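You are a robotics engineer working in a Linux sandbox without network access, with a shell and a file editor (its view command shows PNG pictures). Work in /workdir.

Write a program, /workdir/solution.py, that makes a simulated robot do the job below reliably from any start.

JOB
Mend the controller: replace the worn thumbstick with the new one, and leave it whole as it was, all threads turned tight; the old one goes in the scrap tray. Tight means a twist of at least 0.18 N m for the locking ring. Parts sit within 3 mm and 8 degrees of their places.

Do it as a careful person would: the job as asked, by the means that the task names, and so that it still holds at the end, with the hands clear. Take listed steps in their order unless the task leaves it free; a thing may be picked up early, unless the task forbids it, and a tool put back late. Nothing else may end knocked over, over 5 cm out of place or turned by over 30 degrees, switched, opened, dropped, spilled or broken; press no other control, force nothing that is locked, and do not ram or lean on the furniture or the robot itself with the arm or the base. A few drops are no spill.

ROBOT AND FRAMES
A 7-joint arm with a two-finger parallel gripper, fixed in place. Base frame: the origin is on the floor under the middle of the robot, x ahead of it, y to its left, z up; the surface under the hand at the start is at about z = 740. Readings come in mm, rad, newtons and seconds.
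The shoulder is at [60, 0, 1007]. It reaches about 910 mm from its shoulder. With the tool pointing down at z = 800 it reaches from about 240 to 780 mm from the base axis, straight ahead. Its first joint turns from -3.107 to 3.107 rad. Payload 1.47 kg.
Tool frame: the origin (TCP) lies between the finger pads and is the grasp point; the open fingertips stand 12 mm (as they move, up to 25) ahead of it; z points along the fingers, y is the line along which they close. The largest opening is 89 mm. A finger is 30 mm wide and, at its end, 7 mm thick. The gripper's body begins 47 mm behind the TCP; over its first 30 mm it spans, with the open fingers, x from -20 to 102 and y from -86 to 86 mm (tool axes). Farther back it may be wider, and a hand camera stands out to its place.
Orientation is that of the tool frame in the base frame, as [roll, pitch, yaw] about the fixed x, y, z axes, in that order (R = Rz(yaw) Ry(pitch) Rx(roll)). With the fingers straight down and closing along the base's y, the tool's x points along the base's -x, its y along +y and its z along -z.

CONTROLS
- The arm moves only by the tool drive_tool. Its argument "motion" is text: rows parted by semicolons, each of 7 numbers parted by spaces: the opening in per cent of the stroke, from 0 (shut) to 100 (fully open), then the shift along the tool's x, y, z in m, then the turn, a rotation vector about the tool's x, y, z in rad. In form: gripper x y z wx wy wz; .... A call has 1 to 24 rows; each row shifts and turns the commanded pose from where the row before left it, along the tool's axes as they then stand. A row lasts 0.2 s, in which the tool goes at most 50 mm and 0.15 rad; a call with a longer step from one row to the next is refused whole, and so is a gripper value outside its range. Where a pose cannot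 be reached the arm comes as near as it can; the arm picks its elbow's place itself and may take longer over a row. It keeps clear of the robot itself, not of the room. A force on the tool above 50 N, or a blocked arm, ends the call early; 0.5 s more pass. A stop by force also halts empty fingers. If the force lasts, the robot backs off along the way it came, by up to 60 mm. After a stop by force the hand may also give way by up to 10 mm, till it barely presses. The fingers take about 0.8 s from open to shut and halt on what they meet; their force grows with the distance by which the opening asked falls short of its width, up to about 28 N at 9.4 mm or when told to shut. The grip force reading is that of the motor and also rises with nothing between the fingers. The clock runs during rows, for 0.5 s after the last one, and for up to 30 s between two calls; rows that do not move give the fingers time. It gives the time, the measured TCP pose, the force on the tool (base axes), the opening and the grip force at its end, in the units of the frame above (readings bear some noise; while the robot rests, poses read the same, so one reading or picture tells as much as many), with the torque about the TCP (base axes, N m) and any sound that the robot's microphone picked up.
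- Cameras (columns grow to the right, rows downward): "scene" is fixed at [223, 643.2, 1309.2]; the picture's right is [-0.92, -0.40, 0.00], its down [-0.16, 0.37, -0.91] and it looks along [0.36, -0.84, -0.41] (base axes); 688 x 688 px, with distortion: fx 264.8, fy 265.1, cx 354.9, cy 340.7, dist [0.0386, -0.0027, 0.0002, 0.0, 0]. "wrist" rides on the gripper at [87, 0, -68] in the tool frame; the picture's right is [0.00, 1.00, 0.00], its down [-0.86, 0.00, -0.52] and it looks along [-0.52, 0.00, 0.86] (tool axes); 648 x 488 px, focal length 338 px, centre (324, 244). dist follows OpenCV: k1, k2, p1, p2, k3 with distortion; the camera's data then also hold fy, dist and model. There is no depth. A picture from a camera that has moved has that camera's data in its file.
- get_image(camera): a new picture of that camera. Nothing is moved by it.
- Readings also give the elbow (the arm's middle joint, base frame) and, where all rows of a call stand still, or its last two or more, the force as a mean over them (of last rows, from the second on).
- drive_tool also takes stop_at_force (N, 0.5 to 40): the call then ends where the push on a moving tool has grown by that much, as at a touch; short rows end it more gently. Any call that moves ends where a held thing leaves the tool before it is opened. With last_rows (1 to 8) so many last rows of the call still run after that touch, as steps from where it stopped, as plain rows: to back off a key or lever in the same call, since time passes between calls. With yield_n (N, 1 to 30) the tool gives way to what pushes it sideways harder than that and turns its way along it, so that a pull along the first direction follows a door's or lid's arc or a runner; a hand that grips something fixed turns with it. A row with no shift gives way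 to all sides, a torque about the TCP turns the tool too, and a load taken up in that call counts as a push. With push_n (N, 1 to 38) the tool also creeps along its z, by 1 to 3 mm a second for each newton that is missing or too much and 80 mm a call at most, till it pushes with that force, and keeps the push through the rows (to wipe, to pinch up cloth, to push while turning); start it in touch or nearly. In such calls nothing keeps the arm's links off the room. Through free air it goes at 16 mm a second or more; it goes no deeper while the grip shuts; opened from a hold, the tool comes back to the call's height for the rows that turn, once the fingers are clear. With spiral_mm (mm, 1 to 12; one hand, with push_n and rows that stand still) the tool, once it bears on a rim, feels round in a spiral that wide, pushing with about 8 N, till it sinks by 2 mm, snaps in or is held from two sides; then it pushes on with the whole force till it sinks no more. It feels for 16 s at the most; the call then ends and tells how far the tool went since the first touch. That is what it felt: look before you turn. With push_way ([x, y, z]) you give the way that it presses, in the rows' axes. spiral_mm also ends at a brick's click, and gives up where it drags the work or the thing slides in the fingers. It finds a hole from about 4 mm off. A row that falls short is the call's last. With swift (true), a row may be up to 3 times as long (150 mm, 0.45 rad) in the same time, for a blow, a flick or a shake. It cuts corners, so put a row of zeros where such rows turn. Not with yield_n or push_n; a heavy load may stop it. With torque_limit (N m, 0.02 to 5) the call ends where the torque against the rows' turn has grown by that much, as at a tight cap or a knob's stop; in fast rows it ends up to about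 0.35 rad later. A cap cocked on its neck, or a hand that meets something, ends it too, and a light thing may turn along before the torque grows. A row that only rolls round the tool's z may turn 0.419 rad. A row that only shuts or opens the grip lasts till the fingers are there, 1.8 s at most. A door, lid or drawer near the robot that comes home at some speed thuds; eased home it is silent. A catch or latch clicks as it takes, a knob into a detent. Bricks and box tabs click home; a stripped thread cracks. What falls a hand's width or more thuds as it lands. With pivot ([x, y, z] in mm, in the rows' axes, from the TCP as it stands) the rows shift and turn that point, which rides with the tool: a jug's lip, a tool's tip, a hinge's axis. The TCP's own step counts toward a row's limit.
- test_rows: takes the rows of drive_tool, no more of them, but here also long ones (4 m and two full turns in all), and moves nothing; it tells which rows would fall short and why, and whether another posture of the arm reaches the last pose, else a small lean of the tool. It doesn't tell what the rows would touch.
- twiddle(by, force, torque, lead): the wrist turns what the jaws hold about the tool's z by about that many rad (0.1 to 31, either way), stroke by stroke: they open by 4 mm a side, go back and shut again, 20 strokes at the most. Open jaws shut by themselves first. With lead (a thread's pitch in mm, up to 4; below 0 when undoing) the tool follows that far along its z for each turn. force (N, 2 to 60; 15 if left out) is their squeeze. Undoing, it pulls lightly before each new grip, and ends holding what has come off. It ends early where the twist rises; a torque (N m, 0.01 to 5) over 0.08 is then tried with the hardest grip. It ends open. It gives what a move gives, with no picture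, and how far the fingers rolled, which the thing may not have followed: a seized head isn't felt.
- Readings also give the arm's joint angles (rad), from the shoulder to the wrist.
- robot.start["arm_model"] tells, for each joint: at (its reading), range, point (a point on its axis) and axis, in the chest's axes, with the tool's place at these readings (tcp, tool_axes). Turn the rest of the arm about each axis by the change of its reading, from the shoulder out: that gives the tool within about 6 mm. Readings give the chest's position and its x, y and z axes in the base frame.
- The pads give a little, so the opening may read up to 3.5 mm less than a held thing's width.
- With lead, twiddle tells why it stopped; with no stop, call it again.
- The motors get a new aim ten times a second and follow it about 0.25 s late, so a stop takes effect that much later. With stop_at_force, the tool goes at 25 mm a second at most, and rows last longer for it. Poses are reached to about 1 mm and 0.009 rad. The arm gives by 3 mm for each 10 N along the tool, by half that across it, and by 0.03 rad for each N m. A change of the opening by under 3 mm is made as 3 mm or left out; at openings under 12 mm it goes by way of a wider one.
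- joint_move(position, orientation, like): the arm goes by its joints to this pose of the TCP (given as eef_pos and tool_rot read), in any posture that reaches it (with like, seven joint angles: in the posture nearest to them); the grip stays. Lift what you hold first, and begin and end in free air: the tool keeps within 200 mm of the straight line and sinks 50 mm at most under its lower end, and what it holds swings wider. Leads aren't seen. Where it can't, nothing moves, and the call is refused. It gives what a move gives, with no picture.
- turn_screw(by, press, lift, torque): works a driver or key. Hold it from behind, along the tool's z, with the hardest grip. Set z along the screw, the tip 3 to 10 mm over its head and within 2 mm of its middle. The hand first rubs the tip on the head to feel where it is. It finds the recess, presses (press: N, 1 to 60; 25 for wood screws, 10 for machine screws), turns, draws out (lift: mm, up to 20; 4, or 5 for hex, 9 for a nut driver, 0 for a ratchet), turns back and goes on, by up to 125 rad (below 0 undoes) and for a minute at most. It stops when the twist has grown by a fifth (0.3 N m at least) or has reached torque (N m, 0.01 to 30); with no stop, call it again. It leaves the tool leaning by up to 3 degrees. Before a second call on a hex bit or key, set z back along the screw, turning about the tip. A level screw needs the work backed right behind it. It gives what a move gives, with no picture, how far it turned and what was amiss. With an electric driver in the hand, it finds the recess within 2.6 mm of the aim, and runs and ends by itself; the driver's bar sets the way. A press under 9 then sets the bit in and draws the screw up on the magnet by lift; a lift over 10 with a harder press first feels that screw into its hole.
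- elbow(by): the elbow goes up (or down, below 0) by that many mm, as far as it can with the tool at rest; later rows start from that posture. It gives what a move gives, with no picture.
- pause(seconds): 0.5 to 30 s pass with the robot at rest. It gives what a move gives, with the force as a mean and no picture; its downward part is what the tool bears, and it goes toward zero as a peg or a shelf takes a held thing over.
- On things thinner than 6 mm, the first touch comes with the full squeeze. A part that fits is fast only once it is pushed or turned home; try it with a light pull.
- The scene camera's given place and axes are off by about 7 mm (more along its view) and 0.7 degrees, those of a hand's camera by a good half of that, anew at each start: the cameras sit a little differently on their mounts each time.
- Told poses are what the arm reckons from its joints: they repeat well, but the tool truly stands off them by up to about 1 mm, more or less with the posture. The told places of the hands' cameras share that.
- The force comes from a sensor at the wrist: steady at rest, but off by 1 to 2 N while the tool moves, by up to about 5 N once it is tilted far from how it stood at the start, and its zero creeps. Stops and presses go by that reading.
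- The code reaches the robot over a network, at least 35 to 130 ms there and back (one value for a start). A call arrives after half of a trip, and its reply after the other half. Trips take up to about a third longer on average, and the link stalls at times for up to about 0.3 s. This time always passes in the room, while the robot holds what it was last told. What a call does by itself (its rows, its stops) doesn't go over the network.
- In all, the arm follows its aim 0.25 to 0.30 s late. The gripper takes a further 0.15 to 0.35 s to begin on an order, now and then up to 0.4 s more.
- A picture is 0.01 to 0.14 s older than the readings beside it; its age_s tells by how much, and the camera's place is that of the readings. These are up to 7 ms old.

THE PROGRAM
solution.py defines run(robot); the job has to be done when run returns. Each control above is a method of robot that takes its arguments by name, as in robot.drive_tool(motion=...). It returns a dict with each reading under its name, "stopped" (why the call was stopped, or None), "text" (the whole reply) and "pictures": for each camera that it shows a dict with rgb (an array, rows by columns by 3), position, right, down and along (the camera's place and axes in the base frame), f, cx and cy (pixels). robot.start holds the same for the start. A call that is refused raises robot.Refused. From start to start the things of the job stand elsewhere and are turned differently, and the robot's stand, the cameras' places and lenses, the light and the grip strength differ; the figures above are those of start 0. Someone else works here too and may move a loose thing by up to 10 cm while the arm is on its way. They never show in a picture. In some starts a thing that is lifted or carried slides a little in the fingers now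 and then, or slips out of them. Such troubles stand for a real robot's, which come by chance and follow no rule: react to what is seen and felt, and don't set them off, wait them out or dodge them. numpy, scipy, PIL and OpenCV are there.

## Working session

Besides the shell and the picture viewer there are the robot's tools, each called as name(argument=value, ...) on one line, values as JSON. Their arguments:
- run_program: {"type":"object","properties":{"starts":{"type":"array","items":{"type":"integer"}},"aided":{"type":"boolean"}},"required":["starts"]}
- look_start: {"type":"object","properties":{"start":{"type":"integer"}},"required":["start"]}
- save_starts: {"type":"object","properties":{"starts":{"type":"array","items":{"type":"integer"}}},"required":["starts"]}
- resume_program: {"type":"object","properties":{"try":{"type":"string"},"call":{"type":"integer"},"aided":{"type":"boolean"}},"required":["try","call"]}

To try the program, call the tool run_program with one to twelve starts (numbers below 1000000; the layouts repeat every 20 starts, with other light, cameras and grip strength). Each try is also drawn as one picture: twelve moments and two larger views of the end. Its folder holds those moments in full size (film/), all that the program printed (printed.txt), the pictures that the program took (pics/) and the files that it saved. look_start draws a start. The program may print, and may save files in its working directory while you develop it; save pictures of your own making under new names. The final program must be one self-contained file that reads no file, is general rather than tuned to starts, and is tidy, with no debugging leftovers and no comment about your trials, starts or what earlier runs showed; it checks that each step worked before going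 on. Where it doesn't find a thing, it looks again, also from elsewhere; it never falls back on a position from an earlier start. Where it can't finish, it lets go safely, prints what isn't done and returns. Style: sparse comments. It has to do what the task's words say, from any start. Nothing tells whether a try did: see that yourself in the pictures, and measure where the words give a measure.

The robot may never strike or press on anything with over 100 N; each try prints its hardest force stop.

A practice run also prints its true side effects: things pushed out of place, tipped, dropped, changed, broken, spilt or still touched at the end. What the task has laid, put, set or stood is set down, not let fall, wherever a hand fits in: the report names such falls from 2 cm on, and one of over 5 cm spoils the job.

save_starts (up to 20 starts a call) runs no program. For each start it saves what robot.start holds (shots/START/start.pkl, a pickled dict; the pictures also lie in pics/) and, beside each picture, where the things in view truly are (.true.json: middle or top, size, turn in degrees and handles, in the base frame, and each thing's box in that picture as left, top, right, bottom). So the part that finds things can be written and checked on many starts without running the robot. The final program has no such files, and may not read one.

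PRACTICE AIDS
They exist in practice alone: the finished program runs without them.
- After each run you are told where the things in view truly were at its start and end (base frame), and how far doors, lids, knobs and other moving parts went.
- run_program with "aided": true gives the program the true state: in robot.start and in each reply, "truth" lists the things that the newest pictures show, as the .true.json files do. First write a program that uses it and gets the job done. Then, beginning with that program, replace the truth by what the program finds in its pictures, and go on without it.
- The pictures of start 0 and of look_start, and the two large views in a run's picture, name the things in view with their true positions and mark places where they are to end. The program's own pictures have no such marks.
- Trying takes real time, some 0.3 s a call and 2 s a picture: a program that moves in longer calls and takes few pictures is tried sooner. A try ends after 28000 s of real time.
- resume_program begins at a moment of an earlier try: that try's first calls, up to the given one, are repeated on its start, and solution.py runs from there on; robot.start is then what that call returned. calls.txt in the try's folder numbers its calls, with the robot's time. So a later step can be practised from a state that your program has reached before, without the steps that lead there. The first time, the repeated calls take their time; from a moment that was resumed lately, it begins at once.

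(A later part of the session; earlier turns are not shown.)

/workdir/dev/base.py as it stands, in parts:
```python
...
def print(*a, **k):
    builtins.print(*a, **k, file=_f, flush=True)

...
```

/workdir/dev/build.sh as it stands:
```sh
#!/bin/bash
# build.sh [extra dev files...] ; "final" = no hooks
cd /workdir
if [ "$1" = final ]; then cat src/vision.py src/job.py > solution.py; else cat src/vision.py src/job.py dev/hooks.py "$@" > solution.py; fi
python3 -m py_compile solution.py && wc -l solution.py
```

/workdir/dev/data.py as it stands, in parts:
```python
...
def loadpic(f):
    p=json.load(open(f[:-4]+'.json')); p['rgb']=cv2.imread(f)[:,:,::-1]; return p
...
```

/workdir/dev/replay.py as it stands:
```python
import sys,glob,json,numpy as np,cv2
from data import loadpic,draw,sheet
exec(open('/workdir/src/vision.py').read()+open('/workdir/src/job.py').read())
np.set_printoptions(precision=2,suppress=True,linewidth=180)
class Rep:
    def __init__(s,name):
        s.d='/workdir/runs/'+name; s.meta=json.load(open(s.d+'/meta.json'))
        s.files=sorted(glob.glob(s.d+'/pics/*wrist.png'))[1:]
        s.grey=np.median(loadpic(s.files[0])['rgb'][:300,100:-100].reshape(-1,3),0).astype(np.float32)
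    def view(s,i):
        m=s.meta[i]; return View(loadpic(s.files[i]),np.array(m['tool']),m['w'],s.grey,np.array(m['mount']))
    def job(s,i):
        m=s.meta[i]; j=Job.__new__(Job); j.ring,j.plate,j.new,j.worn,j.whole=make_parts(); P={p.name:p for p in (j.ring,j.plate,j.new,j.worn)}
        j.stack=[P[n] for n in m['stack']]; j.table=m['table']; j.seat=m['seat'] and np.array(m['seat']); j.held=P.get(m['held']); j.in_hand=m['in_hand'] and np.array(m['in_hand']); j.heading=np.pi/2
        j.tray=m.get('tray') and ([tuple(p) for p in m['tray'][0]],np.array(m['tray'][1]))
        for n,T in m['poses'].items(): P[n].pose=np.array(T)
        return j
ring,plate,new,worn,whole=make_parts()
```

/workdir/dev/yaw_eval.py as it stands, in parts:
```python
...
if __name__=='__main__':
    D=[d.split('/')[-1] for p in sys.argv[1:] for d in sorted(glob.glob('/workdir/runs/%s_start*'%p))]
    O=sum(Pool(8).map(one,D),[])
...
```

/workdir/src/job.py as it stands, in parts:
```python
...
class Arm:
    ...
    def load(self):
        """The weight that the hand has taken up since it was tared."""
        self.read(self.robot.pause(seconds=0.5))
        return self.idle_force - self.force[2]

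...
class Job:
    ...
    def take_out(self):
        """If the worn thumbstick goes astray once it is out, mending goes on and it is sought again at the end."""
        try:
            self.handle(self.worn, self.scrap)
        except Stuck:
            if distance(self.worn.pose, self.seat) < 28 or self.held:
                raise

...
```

```bash
cd /workdir && grep -H "PROVOKED" runs/048*/log.txt | cut -c15-18,35-80 | tr '\n' ';'; echo; python3 - <<'E'
import json
M=json.load(open('runs/048_start745/meta.json'))
print([[(t['centre'],t['yaw'],t['tilt']) for t in m['truth'] or [] if t['name'].startswith('new')] for m in M[-3:]])
E
sed -n '/PROVOKED/,/PICK new/p' runs/048_start742/log.txt | grep -v "^   #" | grep -v confirm | sed 's/\[\(0\.[0-9]*, \)\{3,\}[0-9.]*\]//; s/worn thumbstick//' | cut -c1-130 | grep -E "hunt|hold|!!|reach_down|=" | head -24
```

```text
719/ new thumbstick [726.6 199.4 823.7];740/ worn thumbstick [630.2 149.7 853.1];742/ worn thumbstick [730.3 199.9 852.7];743/ face plate [625.  200.8 851.8];745/ new thumbstick [681.  150.6 825.5];749/ locking ring [625.5 100.6 852.9];750/ face plate [627.4  99.  852.8];753/ new thumbstick [679.  149.2 825. ];754/ face plate [674.  198.8 851.7];756/ worn thumbstick [630.7 199.1 852.6];
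[[([681.0, 152.0, 785.0], -89.0, 0)], [([680.0, 149.0, 785.0], -92.0, 0)], [([680.0, 149.0, 785.0], -92.0, 0)]]
!! scrap  Dropped 
  hunt    ('[742.6 170.1 768.5] y105.4 t82.4', 'ERR [ 20.5 -15.6  -9.6] yaw -30.6 tilt 82.4/100')
  hunt    ('[724.2 184.5 784.5] y-166.1 t44.6', 'ERR [ 0.5 -5.9 14.9] yaw -32.1 tilt 44.6/100')
  hunt    ('[750.  194.8 777.9] y-71.3 t120.5', 'ERR [17.6 -3.2 -9.5] yaw -27.3 tilt 120.5/100')
  hunt    ('[733.5 192.9 770.3] y-153.8 t15.7', 'ERR [ 9.5 -7.3  4.3] yaw -19.8 tilt 15.7/100')
  hunt    ('[745.  194.4 784. ] y-81.3 t128.1', 'ERR [13.6 -4.  -5. ] yaw -37.3 tilt 128.1/100')
  hunt    ('[734.2 182.8 779.8] y-68.8 t91.4', 'ERR [ 6.7 -4.7 -0.6] yaw -24.8 tilt 91.4/100')
  hunt    ('[744.9 191.2 781.3] y-85.7 t118.9', 'ERR [13.  -4.2 -5.7] yaw -41.7 tilt 118.9/100')
  reach_down  [] 16.5
  reach_down  [] 18.0
  hunt    ('[721.9 202.  796.6] y73.9 t131.0', 'ERR [11.3 -3.7  8. ] yaw -13.1 tilt 131.0/94')
  hunt    ('[738.5 185.9 776. ] y152.7 t120.9', 'ERR [ 26.1  -4.2 -10.5] yaw -24.3 tilt 120.9/94')
  hunt    ('[730.8 194.6 766.4] y-93.4 t90.5', 'ERR [ -3.7  -4.5 -12.8] yaw -0.4 tilt 90.5/94')
  hunt    ('[726.5 199.9 796.7] y69.7 t92.6', 'ERR [-8.   0.6 17.1] yaw -17.3 tilt 92.6/94')
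  reach_down  [] 0.7
  reach_down  [] 1.0
  hold   [] (array([0.7, 0. , 4.2]), 'ERR [-3.3  1.2  7.5] yaw 31.6 tilt 92.2/96')
 = scrap True
```

```bash
cd /workdir && dev/build.sh final && cp solution.py dev/fallback_049.py && awk 'length>120' solution.py | wc -l && grep -nE "open\(|truth|_log|start [0-9]|trial|pickle|json" solution.py; grep -n "#" solution.py | grep -v "# ---" | cut -c1-150
```

```text
1213 solution.py
0
26:# A shape is a list of prisms: (material, bottom, top, outline, hole or None).
27:# An outline is a circle (x, y, radius) or a rectangle (x, y, half x, half y).
322:AGREE = 0.5     # the share of a shape's edges that has to show
450:    rests: list                 # the ways in which it can lie on a level
451:    width: float = 0.0          # between the pads
452:    waist: float = 0.0          # height at which it is gripped
453:    bite: float = 0.0           # how far the fingertips reach past the waist
454:    entry: float = 0.0          # height over its place from which it may touch
455:    slack: float = 1.5          # height over its place up to which it counts as in
456:    place: tuple = (0, 0, 0)    # on the controller, from the middle of the circuit board
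457:    period: float = 0.0         # of its symmetry; 0 if it is round
458:    side_grips: tuple = ()      # when it lies: height on its axis, swing, slide, width
493:ASIDE = 1.5     # from the bearing: a hand that leans far must point sideways, or the wrist meets the table
615:STROKE = np.radians([-44, 70])  # seven of them, less the swing back, leave the ring facing as it did
616:SWING = np.array([-0.9, 1.1])   # how far the hand may turn from its usual heading with a part in it
617:TIGHT = 0.33    # N m
843:            # Leaning adds reach, and keeps the camera off whatever stands behind the controller.
```

run_program(starts=[8108,8109,8110,8111,8112,8113,8114,8115,8116,8117,8118,8119])

```text
start 8108: the program ran to its end; ended at 454 s after 245 calls; force stops 0; side effects: none; picture: runs/049_start8108/film.png
truly, at the start (base frame, mm): new thumbstick middle [606.0, 402.0, 759.0], turned -110.0 degrees; face plate middle [625.0, 200.0, 784.0], turned -90.0 degrees; locking ring middle [625.0, 200.0, 777.0], turned -90.0 degrees; worn thumbstick middle [630.0, 200.0, 785.0], turned -90.0 degrees; scrap tray top [625.0, -20.0, 744.0], turned -90.0 degrees; controller body middle [587.0, 200.0, 763.0], turned -90.0 degrees; spares tray middle [606.0, 402.0, 746.0], turned -116.0 degrees; leaflet middle [793.0, 270.0, 873.0], turned -96.0 degrees; scrap tray middle [625.0, -20.0, 752.0], turned -90.0 degrees
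truly, at the end (base frame, mm): new thumbstick middle [630.0, 200.0, 785.0], turned -92.0 degrees; face plate middle [625.0, 200.0, 784.0], turned -92.0 degrees; locking ring middle [625.0, 199.0, 777.0], turned -87.0 degrees; worn thumbstick middle [624.0, -22.0, 759.0], turned -88.0 degrees; scrap tray top [625.0, -20.0, 744.0], turned -90.0 degrees; scrap tray middle [625.0, -20.0, 752.0], turned -90.0 degrees; controller body middle [588.0, 201.0, 763.0], turned -92.0 degrees
The controller is mended.

start 8109: the program ran to its end; ended at 402 s after 227 calls; force stops 0; side effects: none; picture: runs/049_start8109/film.png
truly, at the start (base frame, mm): new thumbstick middle [569.0, 348.0, 759.0], turned -57.0 degrees; face plate middle [625.0, 100.0, 784.0], turned -90.0 degrees; locking ring middle [625.0, 100.0, 777.0], turned -90.0 degrees; worn thumbstick middle [630.0, 100.0, 785.0], turned -90.0 degrees; scrap tray top [625.0, -120.0, 744.0], turned -90.0 degrees; spares tray middle [569.0, 348.0, 746.0], turned -63.0 degrees
truly, at the end (base frame, mm): face plate middle [626.0, 100.0, 784.0], turned -92.0 degrees; locking ring middle [626.0, 100.0, 777.0], turned -93.0 degrees; worn thumbstick middle [625.0, -120.0, 759.0], turned -89.0 degrees; scrap tray top [625.0, -120.0, 744.0], turned -90.0 degrees; scrap tray middle [625.0, -120.0, 752.0], turned -90.0 degrees; controller body middle [588.0, 101.0, 763.0], turned -92.0 degrees; leaflet middle [796.0, 78.0, 873.0], turned -93.0 degrees
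The controller is mended.

start 8110: the program ran to its end; ended at 410 s after 229 calls; force stops 0; side effects: none; picture: runs/049_start8110/film.png
truly, at the start (base frame, mm): new thumbstick middle [617.0, 335.0, 759.0], turned -74.0 degrees; face plate middle [625.0, 100.0, 784.0], turned -90.0 degrees; locking ring middle [625.0, 100.0, 777.0], turned -90.0 degrees; worn thumbstick middle [630.0, 100.0, 785.0], turned -90.0 degrees; scrap tray top [625.0, -120.0, 744.0], turned -90.0 degrees; controller body middle [587.0, 100.0, 763.0], turned -90.0 degrees
truly, at the end (base frame, mm): new thumbstick middle [629.0, 99.0, 785.0], turned -92.0 degrees; face plate middle [625.0, 99.0, 784.0], turned -91.0 degrees; locking ring middle [625.0, 99.0, 777.0], turned -83.0 degrees; worn thumbstick middle [623.0, -121.0, 759.0], turned -89.0 degrees; scrap tray top [625.0, -120.0, 744.0], turned -90.0 degrees; scrap tray middle [625.0, -120.0, 752.0], turned -90.0 degrees; controller body middle [587.0, 101.0, 763.0], turned -92.0 degrees
The controller is mended.

start 8111: the program ran to its end; ended at 401 s after 227 calls; force stops 0; side effects: none; picture: runs/049_start8111/film.png
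truly, at the start (base frame, mm): new thumbstick middle [667.0, 364.0, 759.0], turned -121.0 degrees; face plate middle [725.0, 200.0, 784.0], turned -90.0 degrees; locking ring middle [725.0, 200.0, 777.0], turned -90.0 degrees; worn thumbstick middle [730.0, 200.0, 785.0], turned -90.0 degrees; scrap tray top [725.0, -20.0, 744.0], turned -90.0 degrees; scrap tray middle [725.0, -20.0, 752.0], turned -90.0 degrees; controller body middle [687.0, 200.0, 763.0], turned -90.0 degrees
truly, at the end (base frame, mm): new thumbstick middle [729.0, 201.0, 785.0], turned -91.0 degrees; face plate middle [724.0, 200.0, 784.0], turned -92.0 degrees; locking ring middle [725.0, 200.0, 777.0], turned -91.0 degrees; worn thumbstick middle [724.0, -22.0, 759.0], turned -88.0 degrees; scrap tray top [725.0, -20.0, 744.0], turned -90.0 degrees; scrap tray middle [725.0, -20.0, 752.0], turned -90.0 degrees; controller body middle [687.0, 201.0, 763.0], turned -91.0 degrees
The controller is mended.

start 8112: the program ran to its end; ended at 414 s after 245 calls; force stops 0; side effects: none; picture: runs/049_start8112/film.png
truly, at the start (base frame, mm): new thumbstick middle [733.0, 445.0, 759.0], turned -55.0 degrees; face plate middle [675.0, 200.0, 784.0], turned -90.0 degrees; locking ring middle [675.0, 200.0, 777.0], turned -90.0 degrees; worn thumbstick middle [680.0, 200.0, 785.0], turned -90.0 degrees; scrap tray top [675.0, -20.0, 744.0], turned -90.0 degrees; controller body middle [637.0, 200.0, 763.0], turned -90.0 degrees; spares tray middle [733.0, 445.0, 746.0], turned -61.0 degrees
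truly, at the end (base frame, mm): new thumbstick middle [679.0, 199.0, 785.0], turned -90.0 degrees; face plate middle [675.0, 199.0, 784.0], turned -90.0 degrees; locking ring middle [674.0, 199.0, 777.0], turned -90.0 degrees; worn thumbstick middle [675.0, -21.0, 759.0], turned -89.0 degrees; scrap tray top [675.0, -20.0, 744.0], turned -90.0 degrees; scrap tray middle [675.0, -20.0, 752.0], turned -90.0 degrees; controller body middle [636.0, 201.0, 763.0], turned -92.0 degrees
The controller is mended.

start 8113: the program ran to its end; ended at 415 s after 228 calls; force stops 0; side effects: none; picture: runs/049_start8113/film.png
truly, at the start (base frame, mm): new thumbstick middle [669.0, 284.0, 759.0], turned -89.0 degrees; face plate middle [675.0, 150.0, 784.0], turned -90.0 degrees; locking ring middle [675.0, 150.0, 777.0], turned -90.0 degrees; worn thumbstick middle [680.0, 150.0, 785.0], turned -90.0 degrees; scrap tray top [675.0, -70.0, 744.0], turned -90.0 degrees; controller body middle [637.0, 150.0, 763.0], turned -90.0 degrees; scrap tray middle [675.0, -70.0, 752.0], turned -90.0 degrees
truly, at the end (base frame, mm): new thumbstick middle [680.0, 149.0, 785.0], turned -92.0 degrees; face plate middle [675.0, 149.0, 784.0], turned -92.0 degrees; locking ring middle [675.0, 149.0, 777.0], turned -94.0 degrees; worn thumbstick middle [675.0, -70.0, 759.0], turned -88.0 degrees; scrap tray top [675.0, -70.0, 744.0], turned -90.0 degrees; scrap tray middle [675.0, -70.0, 752.0], turned -90.0 degrees; controller body middle [637.0, 151.0, 763.0], turned -92.0 degrees
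The controller is mended.

start 8114: the program ran to its end; ended at 420 s after 242 calls; force stops 0; side effects: none; picture: runs/049_start8114/film.png
truly, at the start (base frame, mm): new thumbstick middle [670.0, 332.0, 759.0], turned -78.0 degrees; face plate middle [675.0, 200.0, 784.0], turned -90.0 degrees; locking ring middle [675.0, 200.0, 777.0], turned -90.0 degrees; worn thumbstick middle [680.0, 200.0, 785.0], turned -90.0 degrees; scrap tray top [675.0, -20.0, 744.0], turned -90.0 degrees; controller body middle [637.0, 200.0, 763.0], turned -90.0 degrees
truly, at the end (base frame, mm): face plate middle [674.0, 199.0, 784.0], turned -92.0 degrees; locking ring middle [674.0, 199.0, 777.0], turned -94.0 degrees; worn thumbstick middle [675.0, -23.0, 759.0], turned -88.0 degrees; scrap tray top [675.0, -20.0, 744.0], turned -90.0 degrees; scrap tray middle [675.0, -20.0, 752.0], turned -90.0 degrees; controller body middle [636.0, 201.0, 763.0], turned -92.0 degrees
The controller is mended.

start 8115: the program ran to its end; ended at 403 s after 233 calls; force stops 0; side effects: none; picture: runs/049_start8115/film.png
truly, at the start (base frame, mm): new thumbstick middle [525.0, 412.0, 759.0], turned -80.0 degrees; face plate middle [625.0, 200.0, 784.0], turned -90.0 degrees; locking ring middle [625.0, 200.0, 777.0], turned -90.0 degrees; worn thumbstick middle [630.0, 200.0, 785.0], turned -90.0 degrees; scrap tray top [625.0, -20.0, 744.0], turned -90.0 degrees; controller body middle [587.0, 200.0, 763.0], turned -90.0 degrees; scrap tray middle [625.0, -20.0, 752.0], turned -90.0 degrees
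truly, at the end (base frame, mm): new thumbstick middle [630.0, 200.0, 785.0], turned -91.0 degrees; face plate middle [625.0, 200.0, 784.0], turned -92.0 degrees; locking ring middle [625.0, 200.0, 777.0], turned -91.0 degrees; worn thumbstick middle [624.0, -22.0, 759.0], turned -81.0 degrees; scrap tray top [625.0, -20.0, 744.0], turned -90.0 degrees; scrap tray middle [625.0, -20.0, 752.0], turned -90.0 degrees; controller body middle [587.0, 201.0, 763.0], turned -91.0 degrees
The controller is mended.

start 8116: the program ran to its end; ended at 422 s after 247 calls; force stops 0; side effects: none; picture: runs/049_start8116/film.png
truly, at the start (base frame, mm): new thumbstick middle [654.0, 386.0, 759.0], turned -74.0 degrees; face plate middle [625.0, 200.0, 784.0], turned -90.0 degrees; locking ring middle [625.0, 200.0, 777.0], turned -90.0 degrees; worn thumbstick middle [630.0, 200.0, 785.0], turned -90.0 degrees; scrap tray top [625.0, -20.0, 744.0], turned -90.0 degrees; controller body middle [587.0, 200.0, 763.0], turned -90.0 degrees; spares tray middle [654.0, 386.0, 746.0], turned -80.0 degrees
truly, at the end (base frame, mm): new thumbstick middle [629.0, 199.0, 785.0], turned -91.0 degrees; face plate middle [624.0, 199.0, 784.0], turned -92.0 degrees; locking ring middle [624.0, 199.0, 777.0], turned -91.0 degrees; worn thumbstick middle [625.0, -22.0, 759.0], turned -89.0 degrees; scrap tray top [625.0, -20.0, 744.0], turned -90.0 degrees; scrap tray middle [625.0, -20.0, 752.0], turned -90.0 degrees; controller body middle [586.0, 200.0, 763.0], turned -91.0 degrees
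The controller is mended.

start 8117: the program ran to its end; ended at 412 s after 244 calls; force stops 0; side effects: none; picture: runs/049_start8117/film.png
truly, at the start (base frame, mm): new thumbstick middle [632.0, 429.0, 759.0], turned -51.0 degrees; face plate middle [625.0, 200.0, 784.0], turned -90.0 degrees; locking ring middle [625.0, 200.0, 777.0], turned -90.0 degrees; worn thumbstick middle [630.0, 200.0, 785.0], turned -90.0 degrees; scrap tray top [625.0, -20.0, 744.0], turned -90.0 degrees; controller body middle [587.0, 200.0, 763.0], turned -90.0 degrees; spares tray middle [632.0, 429.0, 746.0], turned -57.0 degrees
truly, at the end (base frame, mm): new thumbstick middle [630.0, 199.0, 785.0], turned -92.0 degrees; face plate middle [625.0, 199.0, 784.0], turned -92.0 degrees; locking ring middle [625.0, 199.0, 777.0], turned -94.0 degrees; worn thumbstick middle [625.0, -22.0, 759.0], turned -90.0 degrees; scrap tray top [625.0, -20.0, 744.0], turned -90.0 degrees; scrap tray middle [625.0, -20.0, 752.0], turned -90.0 degrees; controller body middle [587.0, 200.0, 763.0], turned -92.0 degrees; leaflet middle [796.0, 90.0, 873.0], turned -90.0 degrees
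The controller is mended.

start 8118: the program ran to its end; ended at 438 s after 250 calls; force stops 0; side effects: none; picture: runs/049_start8118/film.png
truly, at the start (base frame, mm): new thumbstick middle [653.0, 331.0, 759.0], turned -46.0 degrees; face plate middle [625.0, 200.0, 784.0], turned -90.0 degrees; locking ring middle [625.0, 200.0, 777.0], turned -90.0 degrees; worn thumbstick middle [630.0, 200.0, 785.0], turned -90.0 degrees; scrap tray top [625.0, -20.0, 744.0], turned -90.0 degrees; controller body middle [587.0, 200.0, 763.0], turned -90.0 degrees; spares tray middle [653.0, 331.0, 746.0], turned -52.0 degrees
truly, at the end (base frame, mm): new thumbstick middle [630.0, 198.0, 785.0], turned -92.0 degrees; face plate middle [625.0, 198.0, 784.0], turned -93.0 degrees; locking ring middle [625.0, 199.0, 777.0], turned -93.0 degrees; worn thumbstick middle [626.0, -24.0, 759.0], turned -80.0 degrees; scrap tray top [625.0, -20.0, 744.0], turned -90.0 degrees; scrap tray middle [625.0, -20.0, 752.0], turned -90.0 degrees; controller body middle [587.0, 200.0, 763.0], turned -92.0 degrees; leaflet middle [846.0, 184.0, 873.0], turned -93.0 degrees
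The controller is mended.

start 8119: the program ran to its end; ended at 483 s after 270 calls; force stops 0; side effects: none; picture: runs/049_start8119/film.png
truly, at the start (base frame, mm): new thumbstick middle [676.0, 446.0, 759.0], turned -104.0 degrees; face plate middle [725.0, 200.0, 784.0], turned -90.0 degrees; locking ring middle [725.0, 200.0, 777.0], turned -90.0 degrees; worn thumbstick middle [730.0, 200.0, 785.0], turned -90.0 degrees; scrap tray top [725.0, -20.0, 744.0], turned -90.0 degrees
truly, at the end (base frame, mm): new thumbstick middle [730.0, 199.0, 785.0], turned -92.0 degrees; face plate middle [726.0, 199.0, 784.0], turned -92.0 degrees; locking ring middle [726.0, 199.0, 777.0], turned -94.0 degrees; worn thumbstick middle [725.0, -22.0, 759.0], turned -88.0 degrees; scrap tray top [725.0, -20.0, 744.0], turned -90.0 degrees; scrap tray middle [725.0, -20.0, 752.0], turned -90.0 degrees; controller body middle [688.0, 200.0, 763.0], turned -92.0 degrees
The controller is mended.
```

```bash
cd /workdir/dev && cat > lastpics.py <<'E'
from replay import *
tiles=[]
for d in sorted(glob.glob('/workdir/runs/%s_start*'%sys.argv[1])):
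    F=sorted(glob.glob(d+'/pics/*wrist.png')); print(d[-4:],len(F)-1,end='; ')
    im=loadpic(F[-2])['rgb']; t=cv2.resize(im[110:330,214:434],(230,230)).copy(); cv2.putText(t,d[-4:],(3,14),0,0.5,(255,255,0),1); tiles.append(t)
cv2.imwrite('/tmp/last.png',np.vstack([np.hstack(tiles[i:i+6]) for i in range(0,12,6)])[...,::-1])
E
OMP_NUM_THREADS=1 python3 lastpics.py 049
```

```text
8108 41; 8109 35; 8110 35; 8111 35; 8112 39; 8113 35; 8114 39; 8115 35; 8116 39; 8117 39; 8118 35; 8119 44; 
```

View /tmp/last.png

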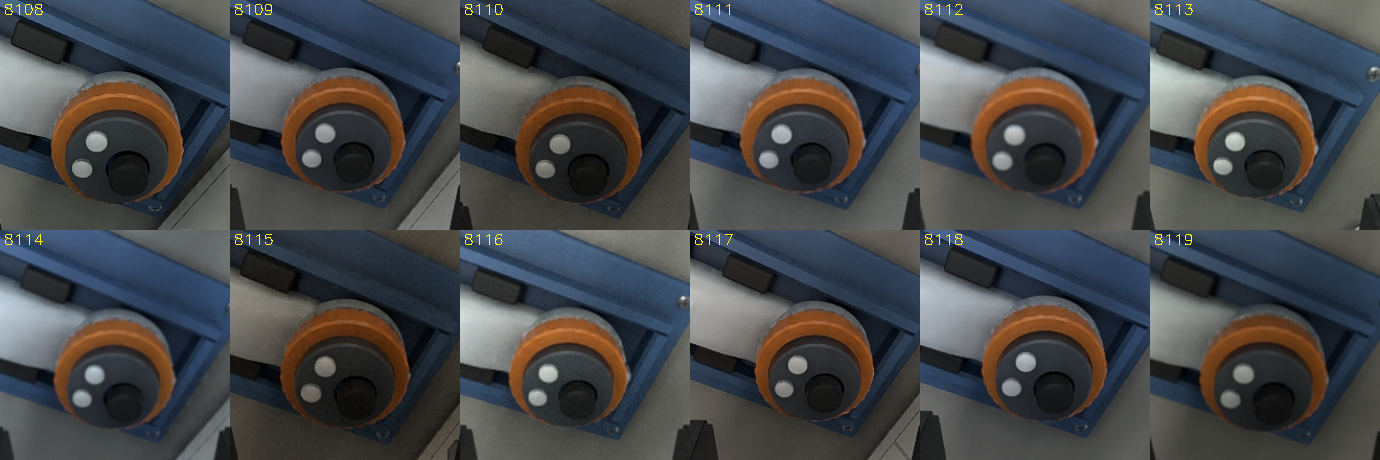

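```bash
cd /workdir/dev && cat > seq.py <<'E'
from replay import *
rows=[]
for d,a in (('049_start8108',13),('049_start8114',13),('049_start8119',16)):
    F=sorted(glob.glob('/workdir/runs/%s/pics/*wrist.png'%d))[1:]; tiles=[]
    for i in range(a,a+24):
        t=cv2.resize(loadpic(F[i])['rgb'][60:440,134:514],(124,124),interpolation=cv2.INTER_AREA).copy() if i<len(F) else np.zeros((124,124,3),np.uint8)
        cv2.putText(t,d[-2:]+':%d'%i,(2,11),0,0.38,(255,255,0),1); tiles.append(t)
    rows+=[np.hstack(tiles[:12]),np.hstack(tiles[12:])]
cv2.imwrite('/tmp/seq.png',np.vstack(rows)[...,::-1])
E
OMP_NUM_THREADS=1 python3 seq.py
```

```text
(no output)
```

View /tmp/seq.png

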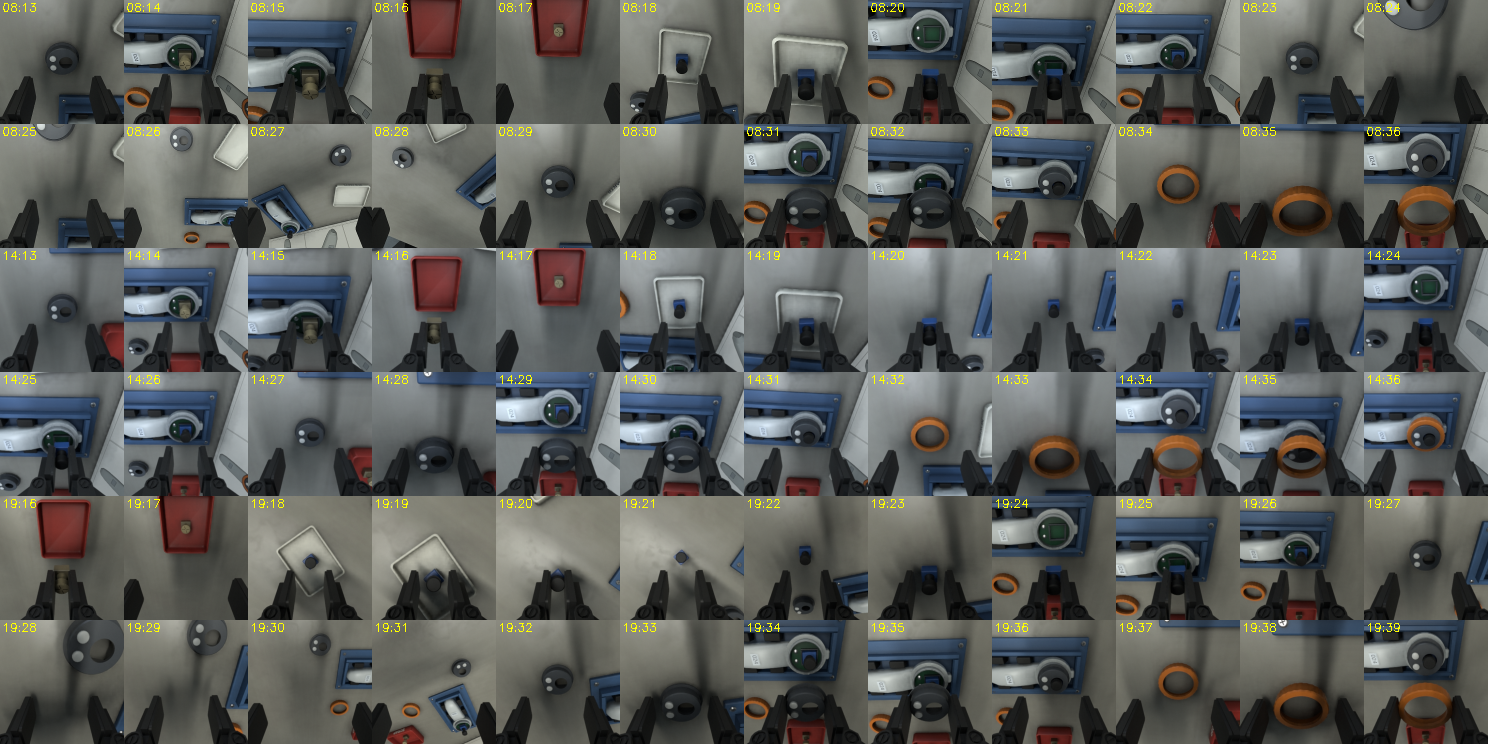

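run_program(starts=[9200,9201,9202,9203,9204,9205,9206,9207])

```text
start 9200: the program ran to its end; ended at 460 s after 273 calls; force stops 0; side effects: none; picture: runs/050_start9200/film.png
truly, at the start (base frame, mm): new thumbstick middle [528.0, 260.0, 759.0], turned -98.0 degrees; face plate middle [625.0, 150.0, 784.0], turned -90.0 degrees; locking ring middle [625.0, 150.0, 777.0], turned -90.0 degrees; worn thumbstick middle [630.0, 150.0, 785.0], turned -90.0 degrees; scrap tray top [625.0, -70.0, 744.0], turned -90.0 degrees; scrap tray middle [625.0, -70.0, 752.0], turned -90.0 degrees; controller body middle [587.0, 150.0, 763.0], turned -90.0 degrees; spares tray middle [528.0, 260.0, 746.0], turned -104.0 degrees
truly, at the end (base frame, mm): new thumbstick middle [631.0, 150.0, 785.0], turned -91.0 degrees; face plate middle [626.0, 150.0, 784.0], turned -91.0 degrees; locking ring middle [626.0, 150.0, 777.0], turned -92.0 degrees; worn thumbstick middle [624.0, -72.0, 759.0], turned -88.0 degrees; scrap tray top [625.0, -70.0, 744.0], turned -90.0 degrees; scrap tray middle [625.0, -70.0, 752.0], turned -90.0 degrees; controller body middle [588.0, 151.0, 763.0], turned -92.0 degrees; leaflet middle [859.0, 93.0, 873.0], turned -96.0 degrees; spares tray middle [528.0, 260.0, 746.0], turned -104.0 degrees
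The controller is mended.

start 9201: the program ran to its end; ended at 438 s after 254 calls; force stops 0; side effects: none; picture: runs/050_start9201/film.png
truly, at the start (base frame, mm): new thumbstick middle [687.0, 368.0, 759.0], turned -49.0 degrees; face plate middle [675.0, 200.0, 784.0], turned -90.0 degrees; locking ring middle [675.0, 200.0, 777.0], turned -90.0 degrees; worn thumbstick middle [680.0, 200.0, 785.0], turned -90.0 degrees; scrap tray top [675.0, -20.0, 744.0], turned -90.0 degrees
truly, at the end (base frame, mm): new thumbstick middle [681.0, 199.0, 785.0], turned -92.0 degrees; face plate middle [675.0, 200.0, 784.0], turned -91.0 degrees; locking ring middle [676.0, 199.0, 777.0], turned -95.0 degrees; worn thumbstick middle [675.0, -21.0, 759.0], turned -88.0 degrees; scrap tray top [675.0, -20.0, 744.0], turned -90.0 degrees; scrap tray middle [675.0, -20.0, 752.0], turned -90.0 degrees; controller body middle [638.0, 200.0, 763.0], turned -92.0 degrees
The controller is mended.

start 9202: the program ran to its end; ended at 413 s after 243 calls; force stops 0; side effects: none; picture: runs/050_start9202/film.png
truly, at the start (base frame, mm): new thumbstick middle [614.0, 376.0, 759.0], turned -75.0 degrees; face plate middle [725.0, 200.0, 784.0], turned -90.0 degrees; locking ring middle [725.0, 200.0, 777.0], turned -90.0 degrees; worn thumbstick middle [730.0, 200.0, 785.0], turned -90.0 degrees; scrap tray top [725.0, -20.0, 744.0], turned -90.0 degrees; spares tray middle [614.0, 376.0, 746.0], turned -81.0 degrees
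truly, at the end (base frame, mm): new thumbstick middle [730.0, 199.0, 785.0], turned -91.0 degrees; face plate middle [725.0, 199.0, 784.0], turned -92.0 degrees; locking ring middle [725.0, 199.0, 777.0], turned -92.0 degrees; worn thumbstick middle [725.0, -22.0, 759.0], turned -89.0 degrees; scrap tray top [725.0, -20.0, 744.0], turned -90.0 degrees; scrap tray middle [725.0, -20.0, 752.0], turned -90.0 degrees; controller body middle [687.0, 201.0, 763.0], turned -92.0 degrees
The controller is mended.

start 9203: the program ran to its end; ended at 408 s after 226 calls; force stops 0; side effects: none; picture: runs/050_start9203/film.png
truly, at the start (base frame, mm): new thumbstick middle [561.0, 423.0, 759.0], turned -117.0 degrees; face plate middle [625.0, 200.0, 784.0], turned -90.0 degrees; locking ring middle [625.0, 200.0, 777.0], turned -90.0 degrees; worn thumbstick middle [630.0, 200.0, 785.0], turned -90.0 degrees; scrap tray top [625.0, -20.0, 744.0], turned -90.0 degrees; scrap tray middle [625.0, -20.0, 752.0], turned -90.0 degrees; controller body middle [587.0, 200.0, 763.0], turned -90.0 degrees
truly, at the end (base frame, mm): new thumbstick middle [629.0, 199.0, 785.0], turned -92.0 degrees; face plate middle [624.0, 200.0, 784.0], turned -91.0 degrees; locking ring middle [625.0, 199.0, 777.0], turned -88.0 degrees; worn thumbstick middle [624.0, -23.0, 759.0], turned -80.0 degrees; scrap tray top [625.0, -20.0, 744.0], turned -90.0 degrees; scrap tray middle [625.0, -20.0, 752.0], turned -90.0 degrees; controller body middle [587.0, 201.0, 763.0], turned -92.0 degrees; leaflet middle [815.0, 169.0, 873.0], turned -92.0 degrees
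The controller is mended.

start 9204: the program ran to its end; ended at 450 s after 273 calls; force stops 0; side effects: none; picture: runs/050_start9204/film.png
truly, at the start (base frame, mm): new thumbstick middle [715.0, 324.0, 759.0], turned -81.0 degrees; face plate middle [675.0, 150.0, 784.0], turned -90.0 degrees; locking ring middle [675.0, 150.0, 777.0], turned -90.0 degrees; worn thumbstick middle [680.0, 150.0, 785.0], turned -90.0 degrees; scrap tray top [675.0, -70.0, 744.0], turned -90.0 degrees; controller body middle [637.0, 150.0, 763.0], turned -90.0 degrees
truly, at the end (base frame, mm): new thumbstick middle [679.0, 149.0, 785.0], turned -92.0 degrees; face plate middle [674.0, 149.0, 784.0], turned -93.0 degrees; locking ring middle [674.0, 149.0, 777.0], turned -91.0 degrees; worn thumbstick middle [674.0, -71.0, 759.0], turned -82.0 degrees; scrap tray top [675.0, -70.0, 744.0], turned -90.0 degrees; scrap tray middle [675.0, -70.0, 752.0], turned -90.0 degrees; controller body middle [636.0, 151.0, 763.0], turned -92.0 degrees
The controller is mended.

start 9205: the program ran to its end; ended at 414 s after 237 calls; force stops 0; side effects: none; picture: runs/050_start9205/film.png
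truly, at the start (base frame, mm): new thumbstick middle [601.0, 295.0, 759.0], turned -51.0 degrees; face plate middle [675.0, 150.0, 784.0], turned -90.0 degrees; locking ring middle [675.0, 150.0, 777.0], turned -90.0 degrees; worn thumbstick middle [680.0, 150.0, 785.0], turned -90.0 degrees; scrap tray top [675.0, -70.0, 744.0], turned -90.0 degrees; scrap tray middle [675.0, -70.0, 752.0], turned -90.0 degrees
truly, at the end (base frame, mm): new thumbstick middle [680.0, 149.0, 785.0], turned -92.0 degrees; face plate middle [675.0, 149.0, 784.0], turned -92.0 degrees; locking ring middle [675.0, 149.0, 777.0], turned -93.0 degrees; worn thumbstick middle [675.0, -72.0, 759.0], turned -90.0 degrees; scrap tray top [675.0, -70.0, 744.0], turned -90.0 degrees; scrap tray middle [675.0, -70.0, 752.0], turned -90.0 degrees; controller body middle [637.0, 151.0, 763.0], turned -92.0 degrees
The controller is mended.

start 9206: the program ran to its end; ended at 413 s after 227 calls; force stops 0; side effects: none; picture: runs/050_start9206/film.png
truly, at the start (base frame, mm): new thumbstick middle [606.0, 436.0, 759.0], turned -118.0 degrees; face plate middle [625.0, 200.0, 784.0], turned -90.0 degrees; locking ring middle [625.0, 200.0, 777.0], turned -90.0 degrees; worn thumbstick middle [630.0, 200.0, 785.0], turned -90.0 degrees; scrap tray top [625.0, -20.0, 744.0], turned -90.0 degrees; scrap tray middle [625.0, -20.0, 752.0], turned -90.0 degrees; controller body middle [587.0, 200.0, 763.0], turned -90.0 degrees
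truly, at the end (base frame, mm): new thumbstick middle [629.0, 199.0, 785.0], turned -91.0 degrees; face plate middle [624.0, 199.0, 784.0], turned -92.0 degrees; locking ring middle [624.0, 199.0, 777.0], turned -95.0 degrees; worn thumbstick middle [625.0, -21.0, 759.0], turned -89.0 degrees; scrap tray top [625.0, -20.0, 744.0], turned -90.0 degrees; scrap tray middle [625.0, -20.0, 752.0], turned -90.0 degrees; controller body middle [586.0, 201.0, 763.0], turned -92.0 degrees
The controller is mended.

start 9207: the program ran to its end; ended at 412 s after 233 calls; force stops 0; side effects: none; picture: runs/050_start9207/film.png
truly, at the start (base frame, mm): new thumbstick middle [652.0, 380.0, 759.0], turned -124.0 degrees; face plate middle [725.0, 150.0, 784.0], turned -90.0 degrees; locking ring middle [725.0, 150.0, 777.0], turned -90.0 degrees; worn thumbstick middle [730.0, 150.0, 785.0], turned -90.0 degrees; scrap tray top [725.0, -70.0, 744.0], turned -90.0 degrees; controller body middle [687.0, 150.0, 763.0], turned -90.0 degrees
truly, at the end (base frame, mm): new thumbstick middle [731.0, 150.0, 785.0], turned -91.0 degrees; face plate middle [726.0, 151.0, 784.0], turned -91.0 degrees; locking ring middle [726.0, 150.0, 777.0], turned -93.0 degrees; worn thumbstick middle [724.0, -70.0, 759.0], turned -88.0 degrees; scrap tray top [725.0, -70.0, 744.0], turned -90.0 degrees; scrap tray middle [725.0, -70.0, 752.0], turned -90.0 degrees; controller body middle [688.0, 151.0, 763.0], turned -91.0 degrees
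The controller is mended.
```

```bash
cd /workdir && cmp solution.py dev/fallback_049.py && echo same; for d in runs/050_*; do echo -n "${d: -4}:$(( $(ls $d/pics/*wrist.png | wc -l) - 1 )) "; done; cd dev && sed -i "s/for d,a in .*/for d,a in (('050_start9200',16),('050_start9204',16)):/" seq.py && OMP_NUM_THREADS=1 python3 seq.py
```

```text
same
9200:41 9201:42 9202:40 9203:35 9204:40 9205:38 9206:35 9207:35 
```

View /tmp/seq.png

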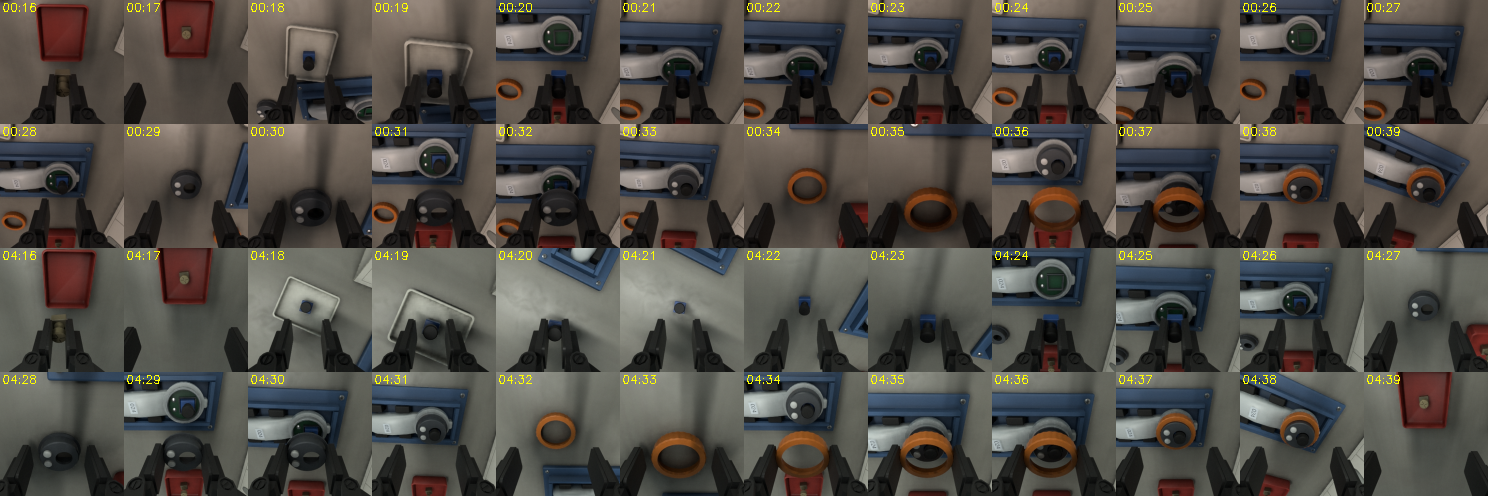

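```bash
cd /workdir/dev && sed -i "s/for d,a in .*/for d,a in (('050_start9201',15),('050_start9202',14),('050_start9205',13)):/" seq.py && OMP_NUM_THREADS=1 python3 seq.py
```

```text
(no output)
```

View /tmp/seq.png

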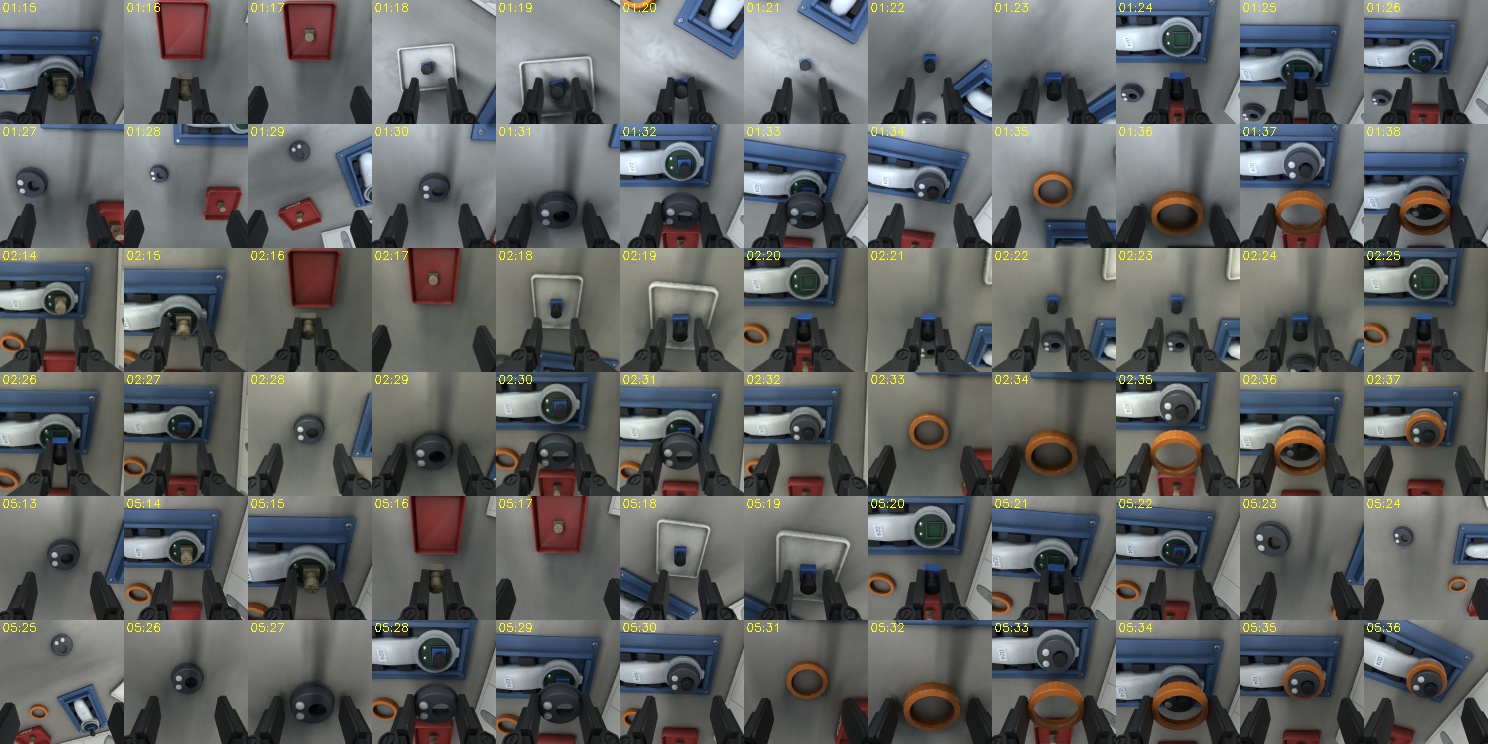

